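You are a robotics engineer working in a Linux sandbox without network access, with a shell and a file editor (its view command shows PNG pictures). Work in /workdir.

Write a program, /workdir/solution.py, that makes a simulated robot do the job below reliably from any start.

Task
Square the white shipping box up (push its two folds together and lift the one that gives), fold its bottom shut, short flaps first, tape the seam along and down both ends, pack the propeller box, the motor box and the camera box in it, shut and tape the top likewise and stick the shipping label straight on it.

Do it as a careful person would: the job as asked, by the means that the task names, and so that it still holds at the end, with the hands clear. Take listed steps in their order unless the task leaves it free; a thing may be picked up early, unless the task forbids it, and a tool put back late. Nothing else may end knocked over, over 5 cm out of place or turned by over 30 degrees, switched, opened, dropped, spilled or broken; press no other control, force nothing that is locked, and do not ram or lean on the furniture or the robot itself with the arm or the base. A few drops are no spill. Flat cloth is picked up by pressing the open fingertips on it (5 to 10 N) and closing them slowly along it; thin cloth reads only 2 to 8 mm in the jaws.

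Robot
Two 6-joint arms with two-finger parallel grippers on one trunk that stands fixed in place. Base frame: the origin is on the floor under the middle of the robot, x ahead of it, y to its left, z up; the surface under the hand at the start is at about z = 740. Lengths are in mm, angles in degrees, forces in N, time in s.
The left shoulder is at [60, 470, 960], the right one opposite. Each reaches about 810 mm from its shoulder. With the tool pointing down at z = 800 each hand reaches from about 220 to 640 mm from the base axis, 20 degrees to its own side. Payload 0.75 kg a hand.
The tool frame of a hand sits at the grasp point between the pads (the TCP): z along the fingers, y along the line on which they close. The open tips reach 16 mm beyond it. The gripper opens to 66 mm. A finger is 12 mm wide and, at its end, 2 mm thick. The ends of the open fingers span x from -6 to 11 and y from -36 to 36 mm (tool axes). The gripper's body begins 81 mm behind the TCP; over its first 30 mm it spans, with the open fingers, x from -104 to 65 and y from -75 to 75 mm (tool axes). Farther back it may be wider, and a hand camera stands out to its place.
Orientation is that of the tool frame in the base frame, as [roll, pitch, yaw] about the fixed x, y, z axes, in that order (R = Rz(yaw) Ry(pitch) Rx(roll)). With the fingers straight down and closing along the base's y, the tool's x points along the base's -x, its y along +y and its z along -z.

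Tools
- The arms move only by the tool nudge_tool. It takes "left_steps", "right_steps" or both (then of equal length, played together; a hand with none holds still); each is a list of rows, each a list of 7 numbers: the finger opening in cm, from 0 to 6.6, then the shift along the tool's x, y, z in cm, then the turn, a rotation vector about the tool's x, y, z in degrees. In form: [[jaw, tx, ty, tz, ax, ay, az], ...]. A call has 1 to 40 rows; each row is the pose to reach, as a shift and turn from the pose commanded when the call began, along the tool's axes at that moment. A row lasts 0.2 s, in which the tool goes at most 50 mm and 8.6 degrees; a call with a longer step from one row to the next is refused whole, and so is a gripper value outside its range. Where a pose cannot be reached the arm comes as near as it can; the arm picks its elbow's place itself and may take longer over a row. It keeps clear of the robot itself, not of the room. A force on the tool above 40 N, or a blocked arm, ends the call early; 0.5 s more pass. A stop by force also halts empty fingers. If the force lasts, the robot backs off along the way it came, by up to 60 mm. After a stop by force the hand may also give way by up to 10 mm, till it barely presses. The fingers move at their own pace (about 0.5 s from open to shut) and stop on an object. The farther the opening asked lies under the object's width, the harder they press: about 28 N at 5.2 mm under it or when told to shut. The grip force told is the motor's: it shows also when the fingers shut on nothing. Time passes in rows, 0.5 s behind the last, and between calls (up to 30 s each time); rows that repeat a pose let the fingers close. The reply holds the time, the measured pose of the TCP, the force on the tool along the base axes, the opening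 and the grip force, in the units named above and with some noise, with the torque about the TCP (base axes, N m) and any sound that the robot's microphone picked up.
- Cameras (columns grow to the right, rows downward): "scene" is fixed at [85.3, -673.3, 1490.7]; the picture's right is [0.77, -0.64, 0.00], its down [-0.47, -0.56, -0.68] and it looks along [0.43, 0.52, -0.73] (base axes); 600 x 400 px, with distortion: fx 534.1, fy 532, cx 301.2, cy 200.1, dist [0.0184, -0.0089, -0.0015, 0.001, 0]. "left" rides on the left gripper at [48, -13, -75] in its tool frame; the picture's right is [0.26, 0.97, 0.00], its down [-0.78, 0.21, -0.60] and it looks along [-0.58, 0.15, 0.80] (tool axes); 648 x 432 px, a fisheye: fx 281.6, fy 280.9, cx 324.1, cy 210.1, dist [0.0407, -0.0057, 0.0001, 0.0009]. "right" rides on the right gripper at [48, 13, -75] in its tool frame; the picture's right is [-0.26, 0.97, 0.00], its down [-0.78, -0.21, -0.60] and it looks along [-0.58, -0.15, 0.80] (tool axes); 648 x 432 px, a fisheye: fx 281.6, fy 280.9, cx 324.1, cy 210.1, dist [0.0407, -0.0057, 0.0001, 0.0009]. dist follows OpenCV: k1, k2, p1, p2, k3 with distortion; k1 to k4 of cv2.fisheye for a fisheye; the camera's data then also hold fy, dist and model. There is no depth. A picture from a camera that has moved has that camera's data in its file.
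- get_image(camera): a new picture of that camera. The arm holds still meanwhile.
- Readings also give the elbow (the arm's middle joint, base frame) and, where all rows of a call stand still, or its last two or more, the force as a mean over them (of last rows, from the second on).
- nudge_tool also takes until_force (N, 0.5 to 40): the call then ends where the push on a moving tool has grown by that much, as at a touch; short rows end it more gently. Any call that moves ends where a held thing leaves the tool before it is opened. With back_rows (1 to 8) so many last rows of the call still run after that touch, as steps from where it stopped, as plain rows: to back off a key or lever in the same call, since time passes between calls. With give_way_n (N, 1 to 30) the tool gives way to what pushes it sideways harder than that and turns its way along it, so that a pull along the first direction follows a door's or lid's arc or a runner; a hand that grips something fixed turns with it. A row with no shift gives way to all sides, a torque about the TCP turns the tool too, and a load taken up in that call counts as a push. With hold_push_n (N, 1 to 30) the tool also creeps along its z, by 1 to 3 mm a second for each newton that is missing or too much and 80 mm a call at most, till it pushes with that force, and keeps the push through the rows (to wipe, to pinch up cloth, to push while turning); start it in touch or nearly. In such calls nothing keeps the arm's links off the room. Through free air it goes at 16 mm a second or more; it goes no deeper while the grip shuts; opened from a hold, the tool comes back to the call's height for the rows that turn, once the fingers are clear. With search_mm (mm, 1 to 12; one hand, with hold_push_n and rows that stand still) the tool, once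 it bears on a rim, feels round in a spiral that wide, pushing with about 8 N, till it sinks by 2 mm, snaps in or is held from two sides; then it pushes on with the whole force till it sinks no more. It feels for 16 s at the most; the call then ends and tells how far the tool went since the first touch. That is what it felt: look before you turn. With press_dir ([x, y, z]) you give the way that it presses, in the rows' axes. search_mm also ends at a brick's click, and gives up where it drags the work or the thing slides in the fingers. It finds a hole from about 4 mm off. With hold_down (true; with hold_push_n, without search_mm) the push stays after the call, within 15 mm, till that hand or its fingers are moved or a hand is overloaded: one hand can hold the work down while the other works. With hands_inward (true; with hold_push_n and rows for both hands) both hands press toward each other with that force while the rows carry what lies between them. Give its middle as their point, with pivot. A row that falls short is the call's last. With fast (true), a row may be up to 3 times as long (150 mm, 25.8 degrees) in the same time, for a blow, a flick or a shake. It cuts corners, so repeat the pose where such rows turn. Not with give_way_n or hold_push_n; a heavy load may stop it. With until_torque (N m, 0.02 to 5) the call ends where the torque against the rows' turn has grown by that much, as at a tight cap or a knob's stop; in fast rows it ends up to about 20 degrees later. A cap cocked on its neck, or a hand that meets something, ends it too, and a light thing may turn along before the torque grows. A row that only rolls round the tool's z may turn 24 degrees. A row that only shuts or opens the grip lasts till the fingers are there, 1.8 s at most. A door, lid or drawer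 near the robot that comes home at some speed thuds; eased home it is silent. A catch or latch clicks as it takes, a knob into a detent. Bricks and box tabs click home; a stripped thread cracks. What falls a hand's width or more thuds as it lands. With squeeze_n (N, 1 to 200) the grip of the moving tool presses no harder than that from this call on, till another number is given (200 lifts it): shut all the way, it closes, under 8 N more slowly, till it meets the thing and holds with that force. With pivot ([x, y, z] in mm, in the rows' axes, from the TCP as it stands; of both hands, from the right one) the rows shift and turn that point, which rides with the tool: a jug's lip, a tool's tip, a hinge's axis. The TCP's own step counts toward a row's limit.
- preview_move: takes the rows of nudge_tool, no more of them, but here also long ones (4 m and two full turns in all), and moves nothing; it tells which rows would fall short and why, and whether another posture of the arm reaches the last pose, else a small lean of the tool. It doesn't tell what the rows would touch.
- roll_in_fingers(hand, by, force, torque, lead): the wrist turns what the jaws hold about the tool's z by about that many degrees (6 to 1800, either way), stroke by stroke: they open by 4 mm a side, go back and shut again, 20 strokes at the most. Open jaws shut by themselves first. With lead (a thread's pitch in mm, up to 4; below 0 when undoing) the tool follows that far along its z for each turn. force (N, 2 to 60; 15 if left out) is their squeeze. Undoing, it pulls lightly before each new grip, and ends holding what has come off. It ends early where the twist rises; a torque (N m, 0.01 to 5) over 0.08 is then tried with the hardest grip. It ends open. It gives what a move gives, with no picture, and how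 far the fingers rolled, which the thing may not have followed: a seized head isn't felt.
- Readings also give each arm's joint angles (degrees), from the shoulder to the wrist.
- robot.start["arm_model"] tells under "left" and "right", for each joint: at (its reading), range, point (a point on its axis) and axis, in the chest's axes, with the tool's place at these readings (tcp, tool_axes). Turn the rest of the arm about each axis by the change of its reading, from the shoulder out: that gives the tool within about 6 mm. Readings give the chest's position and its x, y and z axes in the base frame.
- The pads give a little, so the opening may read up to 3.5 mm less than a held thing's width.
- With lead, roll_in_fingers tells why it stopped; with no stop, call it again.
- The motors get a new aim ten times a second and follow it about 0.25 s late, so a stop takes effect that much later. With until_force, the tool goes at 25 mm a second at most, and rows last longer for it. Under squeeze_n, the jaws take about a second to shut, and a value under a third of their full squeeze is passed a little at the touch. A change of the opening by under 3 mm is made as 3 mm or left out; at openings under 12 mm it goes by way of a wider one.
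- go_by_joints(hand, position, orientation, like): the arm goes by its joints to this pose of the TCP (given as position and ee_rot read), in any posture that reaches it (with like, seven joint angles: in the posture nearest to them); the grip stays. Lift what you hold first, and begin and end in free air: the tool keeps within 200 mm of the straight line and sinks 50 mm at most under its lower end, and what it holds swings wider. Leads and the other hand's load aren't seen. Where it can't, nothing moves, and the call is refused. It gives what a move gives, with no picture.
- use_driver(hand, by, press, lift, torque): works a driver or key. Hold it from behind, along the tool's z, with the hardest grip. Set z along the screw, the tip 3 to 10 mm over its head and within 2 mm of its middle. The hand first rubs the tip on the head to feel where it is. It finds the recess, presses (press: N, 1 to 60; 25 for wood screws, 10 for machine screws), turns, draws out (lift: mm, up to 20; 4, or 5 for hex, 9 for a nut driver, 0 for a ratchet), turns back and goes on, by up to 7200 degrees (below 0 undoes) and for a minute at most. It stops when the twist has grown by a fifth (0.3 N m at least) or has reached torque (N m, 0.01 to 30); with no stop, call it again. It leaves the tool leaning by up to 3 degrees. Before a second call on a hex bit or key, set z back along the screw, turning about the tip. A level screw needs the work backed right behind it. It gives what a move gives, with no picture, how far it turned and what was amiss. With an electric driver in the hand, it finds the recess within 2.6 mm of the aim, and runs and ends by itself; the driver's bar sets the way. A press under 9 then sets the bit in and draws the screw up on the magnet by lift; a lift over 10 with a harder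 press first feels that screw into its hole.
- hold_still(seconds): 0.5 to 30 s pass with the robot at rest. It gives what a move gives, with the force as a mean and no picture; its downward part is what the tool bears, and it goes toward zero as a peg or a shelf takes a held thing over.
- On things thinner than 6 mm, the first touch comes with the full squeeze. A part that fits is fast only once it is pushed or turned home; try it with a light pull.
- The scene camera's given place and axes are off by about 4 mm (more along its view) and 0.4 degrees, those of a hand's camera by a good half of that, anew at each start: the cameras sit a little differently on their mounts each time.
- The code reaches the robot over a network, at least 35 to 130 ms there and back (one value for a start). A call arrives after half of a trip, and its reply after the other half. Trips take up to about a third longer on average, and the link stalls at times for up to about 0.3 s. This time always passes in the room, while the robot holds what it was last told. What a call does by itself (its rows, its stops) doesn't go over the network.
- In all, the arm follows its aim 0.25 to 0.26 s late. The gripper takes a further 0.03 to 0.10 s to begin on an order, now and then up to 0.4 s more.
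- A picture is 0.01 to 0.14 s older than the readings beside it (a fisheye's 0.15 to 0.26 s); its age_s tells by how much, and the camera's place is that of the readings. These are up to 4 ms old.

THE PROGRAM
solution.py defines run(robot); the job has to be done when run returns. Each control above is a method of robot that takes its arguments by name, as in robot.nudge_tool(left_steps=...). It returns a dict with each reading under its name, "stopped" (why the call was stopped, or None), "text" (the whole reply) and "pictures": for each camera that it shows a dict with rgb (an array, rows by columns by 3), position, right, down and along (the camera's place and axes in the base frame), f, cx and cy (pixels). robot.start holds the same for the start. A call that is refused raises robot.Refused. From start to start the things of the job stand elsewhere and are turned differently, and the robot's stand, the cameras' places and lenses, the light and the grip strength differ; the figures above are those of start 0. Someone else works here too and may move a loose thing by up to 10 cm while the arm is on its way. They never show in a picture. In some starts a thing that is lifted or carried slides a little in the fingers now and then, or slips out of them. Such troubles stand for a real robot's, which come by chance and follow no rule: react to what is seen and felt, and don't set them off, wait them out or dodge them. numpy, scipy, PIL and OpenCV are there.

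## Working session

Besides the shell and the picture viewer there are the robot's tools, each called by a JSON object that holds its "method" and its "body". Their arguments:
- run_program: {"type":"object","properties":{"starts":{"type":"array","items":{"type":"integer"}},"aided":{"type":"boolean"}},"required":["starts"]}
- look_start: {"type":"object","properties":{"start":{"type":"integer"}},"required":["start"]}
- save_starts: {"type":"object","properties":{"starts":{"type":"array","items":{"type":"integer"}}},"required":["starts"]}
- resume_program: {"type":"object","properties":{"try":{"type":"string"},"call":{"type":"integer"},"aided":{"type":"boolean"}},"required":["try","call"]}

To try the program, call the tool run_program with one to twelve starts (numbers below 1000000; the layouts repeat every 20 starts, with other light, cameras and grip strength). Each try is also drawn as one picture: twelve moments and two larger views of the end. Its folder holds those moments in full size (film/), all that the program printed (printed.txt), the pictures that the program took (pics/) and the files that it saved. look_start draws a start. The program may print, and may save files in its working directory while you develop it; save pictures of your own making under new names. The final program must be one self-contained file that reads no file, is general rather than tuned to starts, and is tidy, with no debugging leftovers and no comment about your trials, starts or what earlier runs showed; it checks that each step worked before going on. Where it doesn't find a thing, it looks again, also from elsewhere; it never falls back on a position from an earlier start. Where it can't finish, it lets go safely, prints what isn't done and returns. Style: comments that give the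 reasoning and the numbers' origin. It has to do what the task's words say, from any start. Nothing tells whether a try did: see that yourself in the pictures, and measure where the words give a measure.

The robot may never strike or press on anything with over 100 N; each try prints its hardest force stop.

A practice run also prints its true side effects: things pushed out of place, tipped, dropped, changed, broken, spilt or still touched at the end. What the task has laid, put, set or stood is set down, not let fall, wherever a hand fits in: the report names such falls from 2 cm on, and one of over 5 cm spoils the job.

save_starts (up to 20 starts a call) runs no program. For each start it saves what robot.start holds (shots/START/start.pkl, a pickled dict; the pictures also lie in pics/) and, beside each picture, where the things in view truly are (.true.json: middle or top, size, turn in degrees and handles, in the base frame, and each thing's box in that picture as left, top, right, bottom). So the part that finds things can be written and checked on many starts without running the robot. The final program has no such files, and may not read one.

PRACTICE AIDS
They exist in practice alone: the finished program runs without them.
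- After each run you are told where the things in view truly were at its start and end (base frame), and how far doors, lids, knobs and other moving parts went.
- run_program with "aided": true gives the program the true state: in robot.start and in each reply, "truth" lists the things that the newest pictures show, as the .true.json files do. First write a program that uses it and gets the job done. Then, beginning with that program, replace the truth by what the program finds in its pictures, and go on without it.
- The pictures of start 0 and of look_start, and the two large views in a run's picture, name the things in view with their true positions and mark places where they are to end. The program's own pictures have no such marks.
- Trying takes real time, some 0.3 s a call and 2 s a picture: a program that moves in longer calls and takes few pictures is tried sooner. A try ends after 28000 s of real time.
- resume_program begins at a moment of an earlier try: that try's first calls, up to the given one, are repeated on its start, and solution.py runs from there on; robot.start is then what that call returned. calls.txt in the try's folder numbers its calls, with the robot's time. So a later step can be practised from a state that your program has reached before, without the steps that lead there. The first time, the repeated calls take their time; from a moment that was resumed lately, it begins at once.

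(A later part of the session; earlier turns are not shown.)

```bash
cd /workdir; cat final/6acts.py
```

```text
# ---------------------------------------------------------------------------------------------------------------
# Actions. Each gives orders to `bot`, the real one or a rehearsal of it. Its last arguments are the ways in which
# it can be done. Without a target, one that moves the box is rehearsed no farther than its setting out.
# Side +1 is the left hand's, side -1 the right hand's.

# A hand that has nothing to do waits here, high and far out, with its camera toward the work.
REST = {"left": pose([250, 400, 1080], axes_zx(lean(-50, 25), -rz(-50) @ X)),
        "right": pose([270, -470, 1080], axes_zx(lean(50, 25), -rz(50) @ X))}


def both(function, *arguments):
    return {"left": function(1, *arguments), "right": function(-1, *arguments)}


def pick(bot, thing, hand, grasp, skew=0):
    """Takes a thing from the table. `grasp` is the tool's pose in the thing's frame. Jaws set `skew` turn it as they shut."""
    def above(height):
        T = thing.frame() @ grasp
        return {hand: pose(T[:3, 3] + height * Z, rz(skew) @ T[:3, :3])}

    bot.jaws(**{hand: min(OPEN, thing.width + 18 + abs(skew))})
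    bot.travel(**{other(hand): REST[other(hand)]})
    bot.arrive(thing, **above(75))
    bot.move(**above(45), step=10)
    bot.settle(hand)
    bot.check(thing, hand)
    bot.move(**above(0), step=10)
    bot.settle(hand)
    lifted = [above(0)[hand] @ inv(grasp) @ T @ grasp for T in thing.ascent(grasp)]
    bot.grip(**{hand: 0})
    bot.hold(hand, thing, grasp)
    bot.move(**{hand: lifted}, step=12, turn=4)


def put(bot, thing, hand, grasp, place):
    """Lays the thing down with its frame at `place`. For the last few mm the arm no longer bears its weight."""
    grasp, place = bot.hold(hand, thing, grasp), shifted(place, -thing.sunk * Z)
    *low, near, high = (place @ T for T in thing.ascent(grasp))
    bot.travel(**{hand: high @ grasp})
    grasp = bot.hold(hand, thing, grasp)
    bot.move(**{hand: near @ grasp}, step=12)
    bot.settle(hand)
    bot.move(**{hand: [T @ grasp for T in low[::-1]]}, step=10, turn=4)
    bot.release(hand)
    bot.move(**{hand: place @ grasp}, step=3)
    bot.grip(**{hand: min(OPEN, thing.width + 18)})
    bot.move(**{hand: shifted(place @ grasp, 70 * Z)}, step=12)


def slide(bot, box, target, left_way, right_way):
    """Slides the flat box over the table between the fingertips. Each way begins with their place along the fold.

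    The left hand, which has far to reach, leans with shut fingers; the right one's stand upright and keep the fold down.
    """
    def at_fold(side, ground, out, height):
        if side > 0:
            along, slant, azimuth, spin = left_way
            point = [along, LONG / 2 + 3 + 3 * cos(spin) + out, height + 1.5]
            return ground @ tip_at(point, lean(azimuth, slant), -rz(azimuth + spin) @ X, 3.5 + 5.5 * cos(spin))
        along, slant, facing = right_way
        point = [along, -LONG / 2 - SHORT * cos(box.corner) - out, SHORT * sin(max(box.corner - 4, 0)) + height]
        return ground @ tip_at(point, lean(90, slant), -facing * Y, 3.5 - 5.5 * facing)

    start, end = box.ground(), (target or box).ground()
    bot.jaws(left=0, right=OPEN)
    bot.arrive(box, **both(at_fold, start, 10, 50))
    bot.move(**both(at_fold, start, 10, 8), step=10)
    bot.settle(*HANDS, tolerance=1.5)
    bot.move(**both(lambda side: [at_fold(side, start, out, -0.5) for out in (10, 0)]), step=3)
    way = [blend(start, end, s) for s in (0, 0, *np.linspace(0, 1, 7))]
    bot.move(**both(lambda side: [at_fold(side, ground, 0, -0.5) for ground in way]), step=8, turn=2, push=both(lambda side: -Z), squeeze=6)
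    for ground in way[4::2]:
        bot.sweep(moved(ground @ inv(start), box.balls()))
    bot.move(**both(lambda side: [at_fold(side, end, 8, height) for height in (2, 20)]), step=5)
    bot.move(**both(at_fold, end, 10, 60))


def open_up(bot, box):
    """Pushes the folds together and lifts the right one, which gives, along its arc till the box is square.

    A push above or below a fold's crease keeps the box shut. So each fingertip, 11 mm wide, is pressed on the table and
    leans till its leading corner is at the crease, 3 and 7 mm up. As the left wall rises, the left hand leans out of its way.
    """
    ground = box.ground()

    def left(corner, out=0, height=-1):
        slant = np.interp(corner, [20, 80], [17, 52])
        return ground @ tip_at([0, LONG / 2 + 11 * cos(slant) + 3 * sin(corner) + out, height], lean(-90, slant), Y, 9)

    def right(corner, out=0, height=-1):
        radius, slant = np.interp(corner, [0, 30, 60], [SHORT, SHORT - 2, SHORT - 10]), np.interp(corner, [10, 40], [37, 28])
        y = -LONG / 2 - radius * cos(corner) - CARD * sin(corner) - out
        return ground @ tip_at([0, y, height + 11 * sin(slant) + radius * sin(corner)], lean(90, slant), -Y, -2)

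    def swing(first, last, **how):
        corners = np.linspace(first, last, int((last - first) / 4) + 2)
        bot.move(left=[left(corner) for corner in corners], right=[right(corner) for corner in corners], **how)

    def pushing(force, *down):
        return both(lambda side: -force * side * ground[:3, 1] - down[side < 0] * Z)

    bot.jaws(left=OPEN, right=OPEN)
    bot.arrive(box, left=left(0, 13, 45), right=right(0, 13, 45))
    bot.move(left=left(0, 12, 6), right=right(0, 12, 6), step=10)
    bot.settle(*HANDS, tolerance=1.5)
    bot.move(left=[left(0, 9), left(0)], right=[right(0, 9), right(0)], step=3, push=pushing(0, 5, 3))
    bot.move(left=[left(0)] * 3, right=[right(0)] * 3, push=pushing(21, 5, 3))
    swing(0, 10, push=pushing(21, 5, 0))
    swing(10, 26, push=pushing(12, 3, 0))
    swing(26, 92, wait=10)
    for corner in (10, 50, 92):
        bot.sweep(box.at(corner=corner).balls())
    bot.move(right=[right(corner) for corner in range(88, 20, -4)] + [right(24, 25), right(24, 25, 60)])
    bot.move(left=left(92, 10, 60), step=12)


def stand_up(bot, box, target, facing):
    """Scoops up the upper bottom flap, pinches it, and turns the box bottom up in the air; dragged, it would fall flat."""
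    rise, half = CARD + SHORT * sin(box.corner), LONG_HINGE + FLAP
    far_edge = box.ground() @ pose([half, -SHORT / 2 * cos(box.corner), 0])

    def at_flap(edge, tipped, slant, opening):
        """The lower pad, 28 mm from its end, is at the flap's edge while the box is tipped about `edge`."""
        R = axes_zx(lean(0, slant), -facing * Y)
        return edge @ pose(ry(tipped) @ [-2 * half, 0, rise + 2 * (opening == 0)] - R @ [3.5, facing * opening / 2, -12], R)

    scoop = at_flap(far_edge, 0, 45, OPEN)
    bot.jaws(right=OPEN)
    bot.travel(left=REST["left"])
    bot.arrive(box, right=shifted(scoop, far_edge[:3, :3] @ [-38, 0, 20]))
    bot.settle("right", tolerance=2)
    bot.move(right=[shifted(scoop, far_edge[:3, :3] @ [-10, 0, 0])] + [at_flap(far_edge, a, 45 + a / 3, OPEN) for a in range(0, 26, 3)], step=6)
    bot.jaws(right=0)
    bot.move(right=at_flap(far_edge, 32, 58, 0), wait=3)
    end = target.ground() @ pose([-CARD - SHORT / 2 * sin(box.corner), 0, 0]) if target else far_edge
    way = [(shifted(blend(far_edge, end, s), 25 * Z), 32 + 58 * s) for s in np.linspace(0, bool(target), 8)]
    bot.move(right=[at_flap(edge, a, 90 - a, 0) for edge, a in way], step=10)
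    for edge, a in way[::2]:
        bot.sweep(moved(edge @ pose(R=ry(a)) @ inv(far_edge), box.balls()))
    if target:
        down = shifted(at_flap(end, 90, 0, 0), -Z)
        bot.move(right=down, step=5)
        bot.grip(right=40)
        bot.move(right=shifted(down, 60 * Z))


def carry(bot, box, target, bend, slants):
    """Carries the box by its upright short flaps. By turning them it bends the corners to `bend` on the way, if given."""
    def at_flap(side, rim, corner, lift):
        R = rz(corner - 90)
        return rim @ pose(side * (LONG / 2 * Y + R @ (CARD / 2 * Y)) + (45 + lift) * Z, R @ axes_zx(lean(0, slants[side < 0]), -X))

    start, end = box.rim(), (target or box).rim()
    way = [(blend(start, end, s), box.corner) for s in np.linspace(0, 1, 7)]
    if bend:
        way += [(end, corner) for corner in (*np.linspace(box.corner, bend, 14), *[bend] * 4, *np.linspace(bend, target.corner, 8))]
    bot.jaws(left=40, right=40)
    bot.arrive(box, **both(at_flap, *way[0], 56))
    bot.settle(*HANDS, tolerance=2)
    bot.move(**both(at_flap, *way[0], 0), step=12)
    bot.grip(left=0, right=0)
    bot.move(**both(at_flap, *way[0], 12), step=6)
    bot.move(**both(lambda side: [at_flap(side, rim, corner, 12) for rim, corner in way]), step=20)
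    for rim, corner in way[3::3]:
        bot.sweep(box.at(*rim[:2, 3], heading(rim[:, 0]), corner).balls())
    bot.move(**both(at_flap, *way[-1], -1), step=4)
    bot.grip(left=36, right=36)
    bot.move(**both(at_flap, *way[-1], 56), step=15)


def crease(bot, box, opening, slants):
    """Folds the short flaps in and pinches each against its wall. Bent that far, they spring back to about level."""
    rim = box.rim()

    def astride(side, inward, height):
        """The inner fingertip's place, from the flap's hinge, while the jaws are open."""
        point = [20, side * (LONG / 2 - inward + OPEN / 2), SHORT_HINGE - LONG_HINGE + height]
        return rim @ tip_at(point, lean(0, slants[side < 0]), -X)

    def arc(side):
        return [astride(side, 52 * sin(a) - np.interp(a, [0, 60, 90], [20, 8, 6]), 52 * cos(a) + CARD * sin(a)) for a in np.arange(0, 91, 7.5)]

    inward = (OPEN + opening) / 2 - CARD
    bot.jaws(left=OPEN, right=OPEN)
    bot.arrive(box, **both(astride, -32, 90))
    bot.settle(*HANDS, tolerance=2)
    bot.move(**both(astride, -32, 55))
    bot.move(**both(arc))
    bot.move(**both(astride, inward, -38), step=8)
    bot.grip(left=opening, right=opening)
    bot.move(**both(astride, inward, -38), wait=4)
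    bot.grip(left=OPEN, right=OPEN)
    bot.move(**both(astride, inward, 90), step=15)


def fold(bot, box, swings):
    """Folds both long flaps down at once, so that the pushes cancel. They spring back half way."""
    rim = box.rim()

    def on_flap(side, a, out=0):
        off = np.interp(a, [-35, 0, 60, 90], [11, 8, 6, CARD]) + out
        point = [side * (SHORT / 2 - 60 * sin(a) + off * cos(a)), 0, 60 * cos(a) + off * sin(a)]
        azimuth = 90 + 90 * side + swings[side < 0]
        return rim @ tip_at(point, lean(azimuth, np.interp(a, [-35, 0, 90], [52, 42, 52])), -rz(azimuth) @ X, 0)

    def against(side, a):
        return rim[:3, :3] @ vec(-side * cos(a), 0, -sin(a)) * np.interp(a, [-30, 0, 30, 90], [0, 4, 7, 9])

    first = min(0, *box.flaps.value[2:])
    bot.jaws(left=0, right=0)
    bot.arrive(box, **both(on_flap, first, 24))
    bot.settle(*HANDS, tolerance=2)
    bot.move(**both(on_flap, first, 3))
    for last in (20, 55, 86):
        bot.move(**both(lambda side: [on_flap(side, a) for a in np.linspace(first, last, 7)]), push=both(against, last), wait=3)
        first = last
    bot.move(**both(lambda side: [on_flap(side, a) for a in range(80, 19, -10)] + [on_flap(side, 20, 20)]))


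# The jaws hold the handle next to the roll, near the gun's centre of weight. To reach both ends of the box they have
# to lean toward its head; the plain grasp serves only to move the gun about.
GUN_GRASP, PLAIN_GUN_GRASP = pose([-44, -17, 4], axes_zx(lean(0, 35), X)), pose([-40, -17, 4], axes_zx(-Z, -X))


def topple(bot, gun, slant, spin):
    """Pushes over a gun that stands on edge, so that it lies on its plate. It tips by itself after 25 degrees.

    Pushed level, it only slides; so the fingertip rises with it on an arc about the plate's lower edge.
    """
    azimuth = heading(-gun.frame()[:3, 2])
    edge = pose([*apply(gun.frame(), [35, 7, -26])[:2], TABLE], rz(azimuth))

    def at_roll(angle, out=0, up=0):
        return edge @ tip_at(ry(angle) @ [-52 - out, 0, 82] + up * Z, lean(0, slant), rz(spin) @ X)

    bot.jaws(right=0)
    bot.travel(left=REST["left"], right=at_roll(0, 22, 60))
    bot.move(right=[at_roll(0, 22)] + [at_roll(angle) for angle in range(0, 51, 10)] + [at_roll(50, up=60)], step=6)


def heave(bot, gun, target, along, facing, slant, drag):
    """Raises the gun by the handle till it hangs, and lays it down as `target`. It turns between the pads meanwhile, so it
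    can change sides. The head is dragged by `drag` if the arm does not reach over it.

    The pads' friction holds the hanging gun some 15 degrees off plumb. It has to lean the new way before it touches down.
    """
    def at_handle(lying, angle, slant=0, drag=0, up=0):
        frame = lying.frame()
        R = rz(heading(frame[:, 0])) @ ry(-slant) @ axes_zx(-Z, facing * np.sign(frame[2, 2]) * X)
        T = frame @ lying.raised(angle, drag * (1 - cos(angle)))
        bot.sweep(moved(T, gun.own_balls))
        return pose(apply(T, [along, -17, 0]) + up * Z - R @ [3.5, 0, 8], R)

    bot.jaws(right=44)
    bot.travel(left=REST["left"])
    bot.arrive(gun, right=at_handle(gun, 0, slant, up=75))
    bot.settle("right")
    bot.move(right=at_handle(gun, 0, slant), step=10)
    bot.grip(right=0)
    bot.move(right=[at_handle(gun, 75 * s, slant * (1 - s), drag, 40 * (s == 1)) for s in np.linspace(0.1, 1, 10)], step=15)
    if target:
        bot.bear("right", gun, inv(gun.frame() @ gun.raised(75)) @ at_handle(gun, 75))
        bot.travel(right=at_handle(target, 75, up=40))
        bot.move(right=at_handle(target, 75, 42, up=40))
        bot.release("right")
        bot.move(right=[at_handle(target, 75 * s, 20 + 22 * s) for s in np.linspace(1, 0, 10)], step=15)
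        bot.grip(right=44)
        bot.move(right=at_handle(target, 0, 20, up=70), step=12)


def tape(bot, box, gun, steepest, swing):
    """Rolls the tape up one end, along the seam and down the other end, while the left hand keeps the flaps shut.

    Tape sticks where the roller presses with some 6 N. The gun is always drawn, never pushed, or it would jam.
    """
    rim = box.rim()

    def roller(y, z, pitch):
        """At pitch 0 the handle points up; with more it leans the way that the gun goes."""
        return rim @ pose([0, y, z], np.column_stack([-Z, -Y, -X]) @ rz(pitch)) @ pose(-gun.tip) @ grasp

    def roller_at():
        return apply(inv(rim) @ bot.pose("right") @ inv(grasp), gun.tip)

    def roll(rows):
        """Each row holds the roller's axis (y, z), the gun's pitch, the push (y, z) and the length of a step."""
        for y, z, pitch, push_y, push_z, step in rows:
            bot.move(right=roller(y, z, pitch), push={"right": rim[:3, :3] @ [0, push_y, push_z]}, step=step, turn=3, wait=int(abs(push_y) > 6))

    def along_wall(side, first, last):
        """Feels for an end wall and rolls along it, harder each time until tape is heard to rip off the roll."""
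        for push in (8, 9.5, 11):
            roll([(side * 132, *first, 0, 0, 4), (side * 121, *first, -side * 7, 0, 4)])
            inside = roller_at()[1] - side * 5
            roll([(inside, *first, -side * push, 0, 4)])
            bot.listen()
            roll([(inside, *last, -side * push, -side * 3, 4)])
            if bot.heard("rip"):
                return
            roll([(side * 132, *last, 0, 0, 5)])

    def on_seam(height):
        return rim @ tip_at([0, 85, height], lean(-90, 38), Y, -2)

    def beside_seam(height):
        return rim @ tip_at([62, 10, height], lean(180 + swing, 48), rz(swing) @ X, -2)

    def checked_grasp():
        held = bot.hold("right", gun, GUN_GRASP)
        if (np.array(gap(held, GUN_GRASP)) > [12, 13]).any():
            raise Hindered("the tape gun has slid in the fingers")
        return held

    grasp = checked_grasp()
    bot.jaws(left=62)
    bot.arrive(box, left=on_seam(85))
    bot.move(left=on_seam(62))
    bot.settle("left")
    bot.move(left=on_seam(25), step=8, push={"left": -14 * Z})
    bot.jaws(left=40)
    bot.move(left=on_seam(CARD), step=5, push={"left": -20 * Z})
    bot.travel(right=roller(-150, -42, -10))
    grasp = checked_grasp()
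    bot.move(right=roller(-150, -42, -10))
    bot.settle("right")
    along_wall(-1, (-42, -10), (0, -5))
    roll([(-120, 16, 8, 5, 0, 4), (-110, 16, 15, 2, -2, 4), (-105, 12, 17, 3, -7, 4), (-62, 12, 20, 3, -7, 5)])
    # The tape now holds the flaps, and the left hand clears the seam. It goes on holding the box down.
    bot.move(left=on_seam(30), step=8)
    bot.jaws(left=30)
    bot.move(left=beside_seam(40))
    bot.move(left=beside_seam(CARD), step=8, push={"left": -20 * Z})
    # The gun rocks in the jaws by 4 degrees either way. So the roller rides 5 mm higher on the lid than is read, and
    # once it has dropped over the far edge, which is felt for, it hangs 10 mm lower and farther out.
    roll([(85, 11, 25, 3, -8, 6), (104, 8, 55, 2, -8, 6)])
    level = roller_at()[2]
    for y in range(108, 144, 4):
        roll([(y, 8, 55, 0, -8, 2)])
        if roller_at()[2] < level - 5:
            break
    along_wall(1, (-2, steepest), (-48, steepest))
    # Drawn away from the box, the tape tightens over the blade and is cut.
    roll([(132, -48, steepest, 0, 0, 5), (130, -20, steepest, 0, 0, 3), (134, 30, 45, 0, 0, 5), (134, 110, 25, 0, 0, 8)])
    bot.move(left=beside_seam(40), step=12)


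def clasp(frame, half, tilt, swing, out=0):
    """Both hands on opposite walls. The right one's shut fingers bear the box; the left one's slide on it and only back it.

    Shut fingers form a wedge. Unless they meet the wall at 37 degrees or more, their side touches it and twists the box.
    """
    slant = max(45, np.degrees(np.arcsin(sin(37) / cos(swing))))
    return {"left": frame @ tip_at([half + out + 5.5 * sin(tilt), 0, 0], lean(180, 90 - tilt), Z),
            "right": frame @ tip_at([-half - out - 3, 0, 0], lean(swing, slant), -Z)}


def squeezed(bot, frames, *hold, force=18, step=8):
    """Moves through the clasps while the hands press toward each other. With friction, 18 N stays under the force stop."""
    for poses in (clasp(frame, *hold) for frame in frames):
        bot.move(**poses, squeeze=force, step=step, turn=5)
        wanted, found = (gap(at["left"], at["right"])[0] for at in (poses, {h: bot.pose(h) for h in HANDS}))
        if found < wanted - 14:
            raise Hindered("the box is not between the hands")


def take_between(bot, box, opening, frame, *hold):
    bot.jaws(left=opening, right=0)
    bot.arrive(box, **clasp(frame, *hold, 25))
    bot.settle(*HANDS)
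    bot.move(**clasp(frame, *hold), step=5)
    for force in (6, 12, 18):
        squeezed(bot, [frame], *hold, force=force)


def set_down(bot, frame, *hold):
    frames = [shifted(frame, -3 * Z)]
    squeezed(bot, frames, *hold, step=4)
    # Shut fingers can cling to the wall and draw the box after them.
    bot.jaws(right=12)
    bot.move(**{h: [T] * 4 for h, T in clasp(*frames, *hold).items()})
    bot.move(**clasp(frame, *hold, 25), step=6)


def flip(bot, box, aside, tilt, swing):
    """Turns the box over in its place. Lifted below its centre of weight, it rolls over its flaps and comes to hang upright.

    The fingertips take it 25 mm below that centre and `aside` of it. Up to 5 mm aside, friction would keep it from tipping.
    """
    def at(height, y=aside):
        return box.ground() @ pose([0, y, height])

    hold = SHORT / 2 + CARD, tilt, swing
    take_between(bot, box, 24, at(87), *hold)
    for roll in range(20, 270, 30):
        bot.sweep(moved(at(min(87 + 2 * roll, 150)) @ pose(R=rx(roll)) @ inv(at(87)), box.balls()))
    # If it hangs askew, its low edge lands first. It is then laid down about that edge.
    squeezed(bot, [at(height) for height in (105, 120, 135, 150, 165)] + [at(130, -25), at(112, -12), at(101, -5)], *hold)
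    set_down(bot, at(93, 0), *hold)


def shove(bot, box, target, turn, tilt, swing):
    """Carries the box between the hands, by its long walls or (turn 90) by its ends, once its flaps give no hold."""
    # Flared flaps would be in the way of hands at the long walls.
    turn = 90 if box.flaps.value.min() < -10 else turn
    start, end = (b.rim() @ pose(-28 * Z, rz(turn)) for b in (box, target or box))
    hold = (LONG / 2 if turn else SHORT / 2) + CARD, tilt, swing
    take_between(bot, box, OPEN, start, *hold)
    way = [shifted(blend(start, end, s), 9 * Z) for s in np.linspace(0, 1, 7)]
    squeezed(bot, way, *hold)
    for T in way[2::2]:
        bot.sweep(moved(T @ inv(start), box.balls()))
    set_down(bot, end, *hold)


def flare(bot, box, slants):
    """Bends the long top flaps outward, where they stay at some 30 degrees: between upright ones no hand fits in."""
    rim = box.rim()

    def astride(side, x, height):
        return rim @ tip_at([side * (x + OPEN / 2), 0, height + 2], lean(-90 * side, slants[side < 0]), side * Y)

    def swing(first, last, force):
        angles = np.linspace(first, last, 6)
        bot.move(**both(lambda side: [astride(side, SHORT / 2 + 55 * sin(a), 55 * cos(a)) for a in angles]),
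                 push=both(lambda side: rim[:3, :3] @ vec(side * cos(last), 0, -sin(last)) * force), wait=2)

    bot.jaws(left=OPEN, right=OPEN)
    bot.arrive(box, **both(astride, 60, 98))
    bot.settle(*HANDS, tolerance=2)
    bot.move(**both(astride, 60, 55), step=12)
    bot.move(**both(astride, 72, 55), step=6)
    swing(0, 34, 8)
    swing(34, 68, 8)
    bot.sweep(box.at(flaps=[0, 0, -70, -70]).balls())
    swing(68, 15, 0)
    bot.move(**both(astride, 85, 98))


def ware_grasp(ware, turn, slant=22, off=None):
    """From above, across the ware's width; as given, it is the grasp for packing."""
    point = [ware.slot[4] if off is None else off, 0, ware.size[2] / 2 - 3]
    return pose(R=rz(turn)) @ pose(point, axes_zx(lean(0, slant), -X))


def stow(bot, box, ware):
    """Sets the ware in the left hand down in its slot."""
    x, y, turn, roll, _ = ware.slot

    def above(height):
        # High up the left arm does not reach the far end, so the ware goes there as it sinks.
        place = [x, np.interp(height, [120, 180], [y, 24]), 2 * CARD + ware.size[2] / 2 - ware.sunk + height]
        return box.ground() @ pose(place, rx(-roll) @ rz(turn - 90 * round(heading(grasp[:, 2]) / 90))) @ grasp

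    grasp = bot.hold("left", ware, ware_grasp(ware, 0))
    bot.arrive(box, left=above(180))
    grasp = bot.hold("left", ware, grasp)
    bot.move(left=[above(180), above(120), above(100)], step=12)
    bot.settle("left")
    bot.move(left=above(3 + ware.width / 2 * sin(roll)), step=8)
    bot.release("left")
    bot.grip(left=ware.width + 10)
    bot.move(left=[above(120), above(180)], step=15)


def label_grasp(skew, bend):
    """The fingertips are 14 mm in from the free end. They point `skew` off the label's length and `bend` down against it."""
    R = ry(bend) @ rz(skew) @ axes_zx(X, -Y)
    return pose(vec(-43, -0.3 * skew, 0) - R @ [3.5, 0, 16], R)


def peel(bot, label, skew):
    """Pinches the label's free end and peels it off upward. It then hangs 15 degrees below the fingers' line."""
    def at_label(back, *shift):
        return label.frame() @ shifted(label_grasp(skew, 18), shift) @ pose(-back * Z)

    bot.jaws(left=24)
    bot.travel(right=REST["right"])
    bot.arrive(label, left=at_label(35, 0, 0, 0))
    for back in (25, 0):
        bot.move(left=at_label(back, 0, 0, 0), step=5)
        bot.settle("left")
    bot.grip(left=0)
    bot.move(left=[at_label(0, x, 0, z) for x, z in ((0, 12), (3, 30), (10, 55), (20, 85), (20, 130))], step=4)
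    bot.hold("left", label, label_grasp(skew, -15))


LABEL_X = 32.0    # on the lid's half at +x; its edge stays 8 mm from the lid's


def stick(bot, box, label, skew, swing):
    """Sets the label's far end on the lid and lowers the rest about it; the right hand holds it down and rubs it on."""
    lid = box.rim() @ pose([LABEL_X, 0, 5.5], rz(-90))

    def lowered(angle, dip, back=0, up=0):
        """The label's line slopes by `angle` down to its far end, the fingers' line by `dip`."""
        root = pose(vec(57 - 100 * cos(angle) - back, 0, 100 * sin(angle) + up), ry(dip + 15))
        return lid @ root @ pose([43, 0, 0]) @ grasp

    def pressing(x, height):
        return lid @ tip_at([x, 0, height], lean(180 + swing, 25), rz(swing) @ X)

    def press(x):
        bot.move(right=pressing(x, 15), step=10)
        bot.move(right=pressing(x, -1), step=4, push={"right": -8 * Z})

    grasp = bot.hold("left", label, label_grasp(skew, -15))
    bot.jaws(right=50)
    bot.arrive(box, left=lowered(36, 20, up=40), right=pressing(95, 50))
    # The pinched end is stiff for 24 mm beyond the fingertips. Pressed onto the lid, it is levered against the lower
    # finger and sticks there for good; so the fingers stay flat and stop 11 mm above the lid.
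    for angle in (36, 30, 22, 14, 8):
        bot.move(left=lowered(angle, np.interp(angle, [8, 36], [26, 20])), step=4)
        bot.settle("left")
    bot.move(left=lowered(4.5, 26), step=2)
    bot.release("left")
    press(20)
    bot.jaws(left=12)
    bot.move(left=[lowered(4.5, 26, 1)] * 3 + [lowered(2, 31, 3), lowered(2, 31, 52, 1)], step=3)
    bot.move(left=lowered(2, 31, 77, 57))
    for last, x in zip((20, 48, -10, -30), (48, -10, -30, -50)):
        bot.move(right=pressing(last, 15), step=6)
        press(x)
    bot.move(right=[pressing(-50, 15), pressing(0, 70)], step=10)
```

```bash
cd /workdir; cat final/9job.py final/8plan.py
```

```text
# ---------------------------------------------------------------------------------------------------------------
# The job

CREASED, HALF_SHUT, SHUT, FLARED = 86.0, 45.0, 90.0, -32.0    # where flaps rest after each treatment
SQUARING_PLACE, WORK_PLACE = vec(360, -60, 10), vec(360, -45, 48)    # near these, both arms reach the box best
TRIES = 8


class Job(Planner):
    def __init__(self, robot):
        super().__init__(robot)
        self.outcomes, self.gun_home, self.skew, self.aside = [], None, None, 11
        self.jams, self.jammed, self.taped, self.labelled = 0, False, set(), False

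    def change_box(self, outcomes, action, *arguments):
        """Does something to the box, and looks which of the possible outcomes has come about. Gives the pictures."""
        self.handling, self.outcomes = self.box, [*outcomes, self.box.at()]
        self.do(action, self.box, *arguments)
        return self.look_at_box()

    def evidence(self, shots, guess, others):
        """Either way up the box has the same outline, but a seam that is known to be taped has to show its tape."""
        taped = isinstance(guess, Box) and guess.stance in self.taped
        return super().evidence(shots, guess, others) + (1000 * (share(shots, guess.tape_track()[0][0], TAPE) - 0.4) if taped else 0)

    def look_at_box(self):
        outcomes, self.outcomes = self.outcomes, []
        return self.look(self.box, *outcomes)

    def make_room(self, work, around, transport, *details):
        """Sees to it that `work`, a function of the box that gives orders, has room: moves the box, parks the wares."""
        box = self.box
        # A box is set down a few mm off its aim; only a lack of room is worth moving it again.
        for need in (FAIR, 2, -1):
            room = self.room_for(work, box)
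            there = room < need and self.site(work, box, around, transport, *details)
            if not there or self.room_for(work, there) < room + 3:
                break
            self.clear([(self.cleared(), transport, box, there, *details), *work(there)], there)
            self.change_box([there], transport, there, *details)
        self.clear(work(box), box)

    def gun_room(self, gun):
        return self.rehearse(self.space([self.gun]), SCANT, pick, gun, "right", GUN_GRASP).room

    def gun_spot(self):
        """The place farthest to the right at which the gun can be taken for taping."""
        for y, x, turn in itertools.product(range(-700, -400, 20), range(400, 600, 20), (10, 0, 20, 30)):
            there = self.gun.at(x, y, turn, stance="plate")
            if self.inside_mat(np.vstack([corners for corners, _ in there.solids()])) > 0 and self.gun_room(there) > AMPLE:
                return there
        return self.gun_home

    def gun_is_ready(self):
        in_the_way = self.box.stance == "lying" and self.gun.where.value[1] > self.gun_spot().where.value[1] + 60
        return len(self.taped) == 2 or not in_the_way and self.gun_room(self.gun) > 0

    def gun_is_home(self):
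        far, turned = gap(self.gun.frame(), self.gun_home.frame())
        return far < 25 and turned < 12

    def heaving_spot(self):
        """A place in the middle of the free mat where the hanging gun can be laid down."""
        gun, space = self.gun, self.space([self.gun])
        start = self.best(self.scant, space, heave, gun, None)
        for turn, x, y in itertools.product((10, 50, -30, 90, -90), (420, 380, 460), (-540, -480, -600)) if start else []:
            there = gun.at(x, y, turn, stance="plate")
            if self.inside_mat([there.where.value]) > 60 and self.best(min(FAIR, start.room - 3), space, heave, gun, there):
                return there
        raise NoRoom("no room to turn the tape gun over")

    def move_gun(self, there):
        gun = self.handling = self.gun
        if gun.stance in ("roller", "roll"):
            self.do(topple, gun)
            gun.rest("plate")
        elif gun.stance == "plate" and self.best(self.scant, self.space([gun]), pick, gun, "right", PLAIN_GUN_GRASP):
            self.take(gun, "right", PLAIN_GUN_GRASP)
            self.lay(gun, there.frame())
        else:
            there = self.heaving_spot()
            self.do(heave, gun, there)
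            gun.become(there)
        self.look(gun)

    def open_box(self):
        box, space = self.box, self.cleared()
        self.make_room(lambda b: [(space, open_up, b), (space, stand_up, b.at(corner=35), None)], box.where.value[:3], slide)
        self.change_box([box.at(corner=corner) for corner in (35, 25, 45, 14)], open_up)

    def stand_box(self):
        box, space = self.box, self.cleared()
        self.make_room(lambda b: [(space, stand_up, b, None)], box.where.value[:3], slide)

        def work(b):
            return [(space, carry, b, b.at(corner=90), 137)]

        there = self.site(work, box.at(corner=box.corner + 10, stance="on flaps"), SQUARING_PLACE, stand_up)
        if not there:
            raise NoRoom("no room to stand the box up")
        self.clear([(space, stand_up, box, there), *work(there)], there)
        self.change_box([there, there.at(corner=box.corner), box.at(corner=2)], stand_up, there)

    def square_box(self):
        # Bent corners spring back by 47 degrees.
        box, space, bend = self.box, self.cleared(), 90 + 47 * np.sign(90 - self.box.corner)
        self.make_room(lambda b: [(space, carry, b, b.at(corner=90), bend)], SQUARING_PLACE, carry, None)
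        self.change_box([box.at(corner=90), box.at(corner=80)], carry, box.at(corner=90), bend)

    def shutting(self, box, first=0):
        """The orders that shut the box's upper end, from the `first` on, and the one that gets it away afterwards."""
        space, shut = self.cleared(), box.at(flaps=SHUT)
        return [(space, crease, box, 22), (space, fold, box), (space, tape, box, self.gun),
                (space, flip, shut, self.aside) if box.stance == "on flaps" else (space, shove, shut, None)][first:]

    def crease_short_flaps(self):
        box = self.box
        self.make_room(self.shutting, WORK_PLACE, *((carry, None) if box.flaps.value[:2].max() < 12 else (shove,)))
        outcomes = [box.at(flaps=[*short, *box.flaps.value[2:]]) for short in itertools.product((CREASED, 20), repeat=2)]
        self.change_box(outcomes, crease, max(12, 22 - 5 * self.jams))
        self.jammed = False

    def fold_long_flaps(self):
        box = self.box
        self.make_room(lambda b: self.shutting(b, 1), box.where.value[:3], shove)
        self.change_box([box.at(flaps=[CREASED, CREASED, *long]) for long in itertools.product((HALF_SHUT, 8), repeat=2)], fold)
        # Long flaps that both stay upright have jammed on short ones that stand too high. Those get a tighter pinch.
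        self.jammed = box.flaps.value[2:].max() < 28
        self.jams += self.jammed

    def note_if_taped(self):
        """Only tape keeps the long flaps flat. Both ends are then looked at from straight ahead."""
        box = self.box
        if box.flaps.value[2:].min() > 75:
            track = box.tape_track()
            shots = self.views([box.rim()[:3, 3]] * 2) + self.views(*zip(*[(points.mean(axis=0), heading(-outward)) for points, outward in track[1:]]))
            if min(share(shots, points, TAPE, outward) for points, outward in track) > 0.85:
                self.taped.add(box.stance)

    def tape_seam(self):
        box, gun, place = self.box, self.gun, self.gun.frame()
        self.make_room(lambda b: self.shutting(b, 2), box.where.value[:3], shove)
        self.take(gun, "right", GUN_GRASP)
        self.hold("right", gun, GUN_GRASP)
        self.outcomes = [box.at(flaps=SHUT), box.at()]
        self.do(tape, box, gun)
        box.flaps.expect(SHUT)
        self.lay(gun, place)
        self.look_at_box()
        self.note_if_taped()

    def turn_over(self):
        box, space = self.box, self.cleared()

        def upright(b):
            return b.at(corner=180 - b.corner, stance="on bottom", flaps=0)

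        self.make_room(lambda b: [(space, flip, b, self.aside), (space, carry, upright(b), None, None)], box.where.value[:3], shove)
        self.change_box([upright(box)], flip, self.aside)
        # Should it not have tipped, it is taken farther from its middle.
        self.aside += 4

    def packing(self, box):
        space = self.cleared()
        return [(space, flare, box)] * bool(box.flaps.value[2:].max() > -20) + [(space, stow, box, ware) for ware in self.wares if not ware.packed]

    def flare_long_flaps(self):
        box = self.box
        self.make_room(self.packing, WORK_PLACE, carry, None)
        self.change_box([box.at(flaps=[0, 0, *long]) for long in itertools.product((FLARED, -10), repeat=2)], flare)

    def pack(self, ware):
        self.make_room(self.packing, WORK_PLACE, carry, None)
        grasps = self.grasps(self.space([ware]), self.scant, ware)
        if not grasps:
            raise NoRoom(f"no room to pick up the {ware.name}")
        self.take(ware, *grasps[0])
        self.do(stow, self.box, ware)
        if not self.note_if_packed(ware, [self.shoot("left")]):
            raise Hindered(f"the {ware.name} is not to be seen in the box")
        self.look_at_box()

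    def note_if_packed(self, ware, shots):
        """The smallest ware covers 8 percent of the box's floor."""
        ware.packed = share(shots, self.box.floor_points(), ware.shapes[0][1]) > 0.03
        if ware.packed:
            self.things.remove(ware)
        return ware.packed

    def stick_label(self):
        box, label, space = self.box, self.label, self.cleared()
        if not label.holder:
            free = [box, label, self.feeder, *self.wares]
            self.skew = next((skew for skew in (-30, -15, 0, -45) if self.best(FAIR, self.space(free), peel, label, skew)), -30)
            self.make_room(lambda b: [(self.space(free, [b]), peel, label, self.skew), (space, stick, b, label, self.skew)], box.where.value[:3], shove)
            self.handling = label
            self.do(peel, label, self.skew, touching=[self.feeder])
        shots = self.change_box([], stick, label, self.skew)
        # The label hides the tape on its side of the seam.
        self.labelled = share(shots, apply(box.rim(), [(x, y, CARD) for x in (4, 10) for y in range(-40, 41, 10)]), TAPE) < 0.2
        if self.labelled:
            self.things.remove(label)

    def steps(self):
        """Each step with the test of whether it is done."""
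        box, turned = self.box, self.box.stance == "on bottom"
        short, long = box.flaps.value[:2], box.flaps.value[2:]

        def shutting(end, stance, past):
            return [(f"fold the {end}'s short flaps", past or stance in self.taped or short.min() > 70 and not self.jammed, self.crease_short_flaps),
                    (f"fold the {end}'s long flaps", past or stance in self.taped or long.min() > 28, self.fold_long_flaps),
                    (f"tape the {end}", past or stance in self.taped, self.tape_seam)]

        return [("lay the tape gun ready", self.gun_is_ready(), lambda: self.move_gun(self.gun_spot())),
                ("open the flat box", box.stance != "lying" or box.corner > 18, self.open_box),
                ("stand the box bottom up", box.stance != "lying", self.stand_box),
                ("square the box", turned or short.min() > 70 or abs(box.corner - 90) < 4, self.square_box),
                *shutting("bottom", "on flaps", turned),
                ("turn the box over", turned, self.turn_over),
                ("bend the long top flaps out", turned and (long.max() < -20 or self.wares[-1].packed), self.flare_long_flaps),
                *((f"pack the {ware.name}", ware.packed, functools.partial(self.pack, ware)) for ware in self.wares),
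                *((name, turned and done, act) for name, done, act in shutting("top", "on bottom", False)),
                ("stick the label on", self.labelled, self.stick_label),
                ("put the tape gun back", self.gun_is_home(), lambda: self.move_gun(self.gun_home))]

    def let_go(self):
        """Draws both hands back from whatever they touch, and puts back what they hold."""
        for arm in self.arms.values():
            if arm.held and arm.opening < arm.held.width - 8:
                arm.held.set_free()
        self.grip(**{h: min(OPEN, arm.opening + 12) for h, arm in self.arms.items() if not arm.held})
        for h, arm in self.arms.items():
            arm.goal = arm.pose
            if self.space().gap(self.balls(h)) < 10:
                away = shifted(arm.goal, 60 * unit(Z - 0.5 * arm.goal[:3, 2]))
                if self.rehearse(Space(self.fixed), SCANT, lambda bot: bot.travel(**{h: away})).room > SCANT:
                    self.move(**{h: away}, step=6)
        if self.handling.holder and self.handling is not self.label:
            self.lay(self.handling, self.handling.at().frame())

    def recover(self):
        """After a hindrance: lets go, and looks how far the step has got and where the thing that it handled now is."""
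        self.let_go()
        thing, shots = self.handling, self.look_at_box()
        if thing in self.wares and self.box.stance == "on bottom" and self.note_if_packed(thing, shots):
            return
        if thing is not self.box and not thing.holder:
            # The job can go on until the thing is needed again.
            with contextlib.suppress(GiveUp):
                self.look(thing)
        if self.box.stance not in self.taped:
            self.note_if_taped()

    def attempt(self, name, act):
        self.handling = self.box
        for action in (act, self.recover, self.recover):
            try:
                return action()
            except Hindered as why:
                print(f"While trying to {name}: {why}.")
                # The rehearsals err on the safe side by a centimetre.
                self.scant -= 4 * isinstance(why, NoRoom)
        raise GiveUp(f"could not {name}")

    def work(self):
        """Always takes the first step that is not done, so that one that has come undone is done again."""
        tries = collections.Counter()
        while True:
            name, act = next(((name, act) for name, done, act in self.steps() if not done), (None, None))
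            if not name:
                return
            if not tries[name]:
                self.scant, self.doubted = SCANT, None
            tries[name] += 1
            if tries[name] > TRIES:
                raise GiveUp(f"could not {name}")
            self.attempt(name, act)

    def run(self):
        try:
            self.take_over(*HANDS)
            self.survey()
            self.gun_home = self.gun.at()
            self.work()
            print("The box is packed, taped and labelled.")
        except (GiveUp, Hindered) as why:
            undone = [name for name, done, _ in self.steps() if not done] if self.gun_home else ["everything"]
            print(f"Giving up: {why}. Not done: {'; '.join(undone)}.")
            with contextlib.suppress(Hindered):
                self.let_go()
        with contextlib.suppress(Hindered):
            self.travel(**REST)


def run(robot):
    Job(robot).run()


# ---------------------------------------------------------------------------------------------------------------
# Planning. The arms reach little, so each stage of the work has its own place, found by rehearsing it there.
# An order is (space, action, arguments...); the space holds what the action must not touch.

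AMPLE, FAIR, SCANT = 16.0, 8.0, -4.0    # room that ends a search; that needs no better place; that will do at a pinch

# The ways in which an action can be done, the plainest first.
WAYS = {
    slide: [((along, *left), right) for along in (0, -45, 45, -90) for left in ((36, -90, 90), (24, -90, 90), (40, -60, 0), (40, -30, 0))
            for right in ((0, 0, 1), (0, 0, -1), (0, -12, 1), (45, 0, 1))],
    stand_up: [(1,), (-1,)],
    carry: [(slants,) for slants in itertools.product((0, 20, -20), repeat=2)],
    crease: [(slants,) for slants in itertools.product((12, 22, 2), repeat=2)],
    fold: [(swings,) for swings in itertools.product((35, 50, 20), repeat=2)],
    topple: list(itertools.product((15, 40, -10), (0, 180, 90, 270))),
    heave: [(along, facing, slant, drag) for along in (-120, -80) for drag in (0, 100, 200) for slant in (0, 25, -25) for facing in (-1, 1)],
    tape: list(itertools.product((66,), (0, 25, -25))),
    flip: list(itertools.product((50, 40), (-30, -45, -15))),
    shove: list(itertools.product((0, 90), (50, 40), (-30, -45, 0))),
    flare: [(slants,) for slants in itertools.product((12, 24, 0), repeat=2)],
    stick: [(0,), (-30,), (30,)],
}


class Planner(Looker):
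    def __init__(self, robot):
        super().__init__(robot)
        self.handling, self.scant = self.box, SCANT

    def best(self, need, space, action, *arguments):
        """The rehearsal of an order's roomiest way, or None if no way has more room than `need`."""
        best = None
        for way in WAYS.get(action, [()]):
            rehearsal = self.rehearse(space, need, action, *arguments, *way)
            if rehearsal.room > need:
                best, need = rehearsal, rehearsal.room + 2
                best.way = way
                if need > AMPLE:
                    break
        return best

    def room(self, need, orders):
        """The least room that the orders have, or `need` if they have no more than that."""
        least = AMPLE
        for order in orders:
            best = self.best(need, *order)
            if not best:
                return need
            least = min(least, best.room)
        return least

    def do(self, action, thing, *arguments, touching=()):
        best = self.best(self.scant, self.space([thing, *touching]), action, thing, *arguments)
        if not best:
            raise NoRoom(f"no room to {action.__name__.replace('_', ' ')} the {thing.name}")
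        action(self, thing, *arguments, *best.way)

    def take(self, thing, *how):
        self.handling = thing
        self.do(pick, thing, *how)

    def lay(self, thing, place):
        """A thing that has turned in the fingers may have to be laid down farther from the robot."""
        order = put, thing, thing.holder.hand, inv(thing.in_hand)
        places = (shifted(place, x * X) for x in (0, 30, 60, 90))
        self.do(*order, next((T for T in places if self.best(self.scant, self.space(), *order, T)), place))
        self.handling = self.box

    def cleared(self):
        """The space that the box would have if the wares were out of its way."""
        return self.space([self.box, *self.wares])

    def room_for(self, work, box, need=-99):
        """The room of the orders that `work` gives for this box. A corner may stand out over the table's edge a little."""
        support = self.inside_mat(box.footing()) + 62
        return min(support, self.room(need, work(box))) if support > need else need

    def site(self, work, model, around, transport, *details):
        """A copy of `model` at the place where `work` has most room and to which `transport` can bring the box.

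        A coarse grid is searched from `around` outward, then the best place is improved by random steps.
        """
        space, box = self.cleared(), self.box
        start = self.best(self.scant, space, transport, box, None, *details)
        if not start:
            return None
        # Getting there need be no roomier than setting out.
        allowance = 2 + max(0, AMPLE - start.room)
        best, most, scale = model.at(*around), -60, vec(3, 3, 1)

        def places():
            grid = vec(*itertools.product(range(-6, 7), range(-5, 6), range(-3, 4))) * 9 * scale
            yield from around + grid[np.linalg.norm(grid / scale, axis=1).argsort()]
            for reach in np.geomspace(8, 1.5, 250):
                yield best.where.value[:3] + reach * scale * self.chance.normal(size=3)

        for place in places():
            there = model.at(*place)
            need = most + 0.5
            room = self.room_for(work, there, need)
            way = room > need and self.best(max(need - allowance, min(need, self.scant)), space, transport, box, there, *details)
            if way:
                best, most = there, min(room, way.room + allowance * (way.room > self.scant))
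                if most >= AMPLE:
                    break
        return best if most > self.scant else None

    def grasps(self, space, need, ware, hand="left", slants=(22,), offs=(None,), skews=(0,)):
        """The ways (hand, grasp, skew) to pick up the ware with more room than `need`, the roomiest and plainest first."""
        turns = range(0, 360, 90 if ware.size[0] == ware.width else 180)
        ways = [(hand, ware_grasp(ware, turn, slant, off), skew) for skew in skews for off in offs for slant in slants for turn in turns]
        rooms = [min(self.rehearse(space, need, pick, ware, *way).room, AMPLE) for way in ways]
        return [ways[k] for k in np.argsort(np.negative(rooms), kind="stable") if rooms[k] > need]

    def any_grasps(self, space, ware):
        """A few ways for each hand. Odd grasps are taken only where plain ones have little room."""
        end = (ware.size[0] - 46) / 2
        plain, odd = ((0, 22, 40), (0,)), ((0, 22, 40, -20, 55), (0, end, -end))
        # Set more askew, or farther from the ware's near end, a finger would come down on its edge.
        askew = (0, 22, 40, 55), (-end,), (14, -14)
        for need, variety in [(FAIR, plain), *itertools.product((FAIR, 3, self.scant), (odd, askew))]:
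            yield [way for hand in HANDS for way in self.grasps(space, need, ware, hand, *variety)[:3]]

    def clear(self, orders, box):
        """Parks the wares that lie in the way of the orders, or that could not be picked up once the box is like `box`."""
        swept = np.vstack([balls for order in orders for balls in self.best(-np.inf, *order).swept])
        for _ in range(2 * len(self.wares)):
            if not any(self.park(ware, swept, box) for ware in self.wares if not ware.packed):
                return

    def park(self, ware, swept, box):
        """Moves the ware, if need be, to a place on the far left from which it can be packed. Tells whether it did."""
        now, then = self.space([ware]), self.space([ware, self.box], [box])
        low = swept[swept[:, 2] - swept[:, 3] < TABLE + 60]

        def merit(x, y, *_):
            clearance = (np.hypot(low[:, 0] - x, low[:, 1] - y) - low[:, 3]).min(initial=999) - ware.size[0] / 2
            return min(clearance, AMPLE) + 0.2 * y

        packable = self.grasps(then, 0, ware)
        if packable and Space(ware.blocks()).gap(swept) > FAIR:
            return False
        least = merit(*ware.where.value) + 10 if packable else -np.inf
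        spots = [spot for spot in itertools.product(range(230, 520, 20), range(-60, 440, 20)) if self.inside_mat([spot]) > 20]
        spots = sorted((spot for spot in spots if merit(*spot) > least), key=lambda spot: -merit(*spot))
        for ways in self.any_grasps(now, ware):
            # What only the right hand can take, it may just pass on to the left one.
            spaces = [then] + [now] * all(hand == "right" for hand, *_ in ways)
            for space, spot, turn in itertools.product(spaces if ways else [], spots, range(0, 360, 45)):
                there = ware.at(*spot, turn)
                if self.inside_mat(there.solids()[0][0]) < 0 or now.gap(moved(there.frame(), ware.own_balls)) < 20:
                    continue
                for way in ways:
                    if self.rehearse(now, AMPLE, put, ware, *way[:2], there.frame()).room > AMPLE and self.grasps(space, FAIR, there):
                        self.take(ware, *way)
                        self.lay(ware, there.frame())
                        return True
        return False
```

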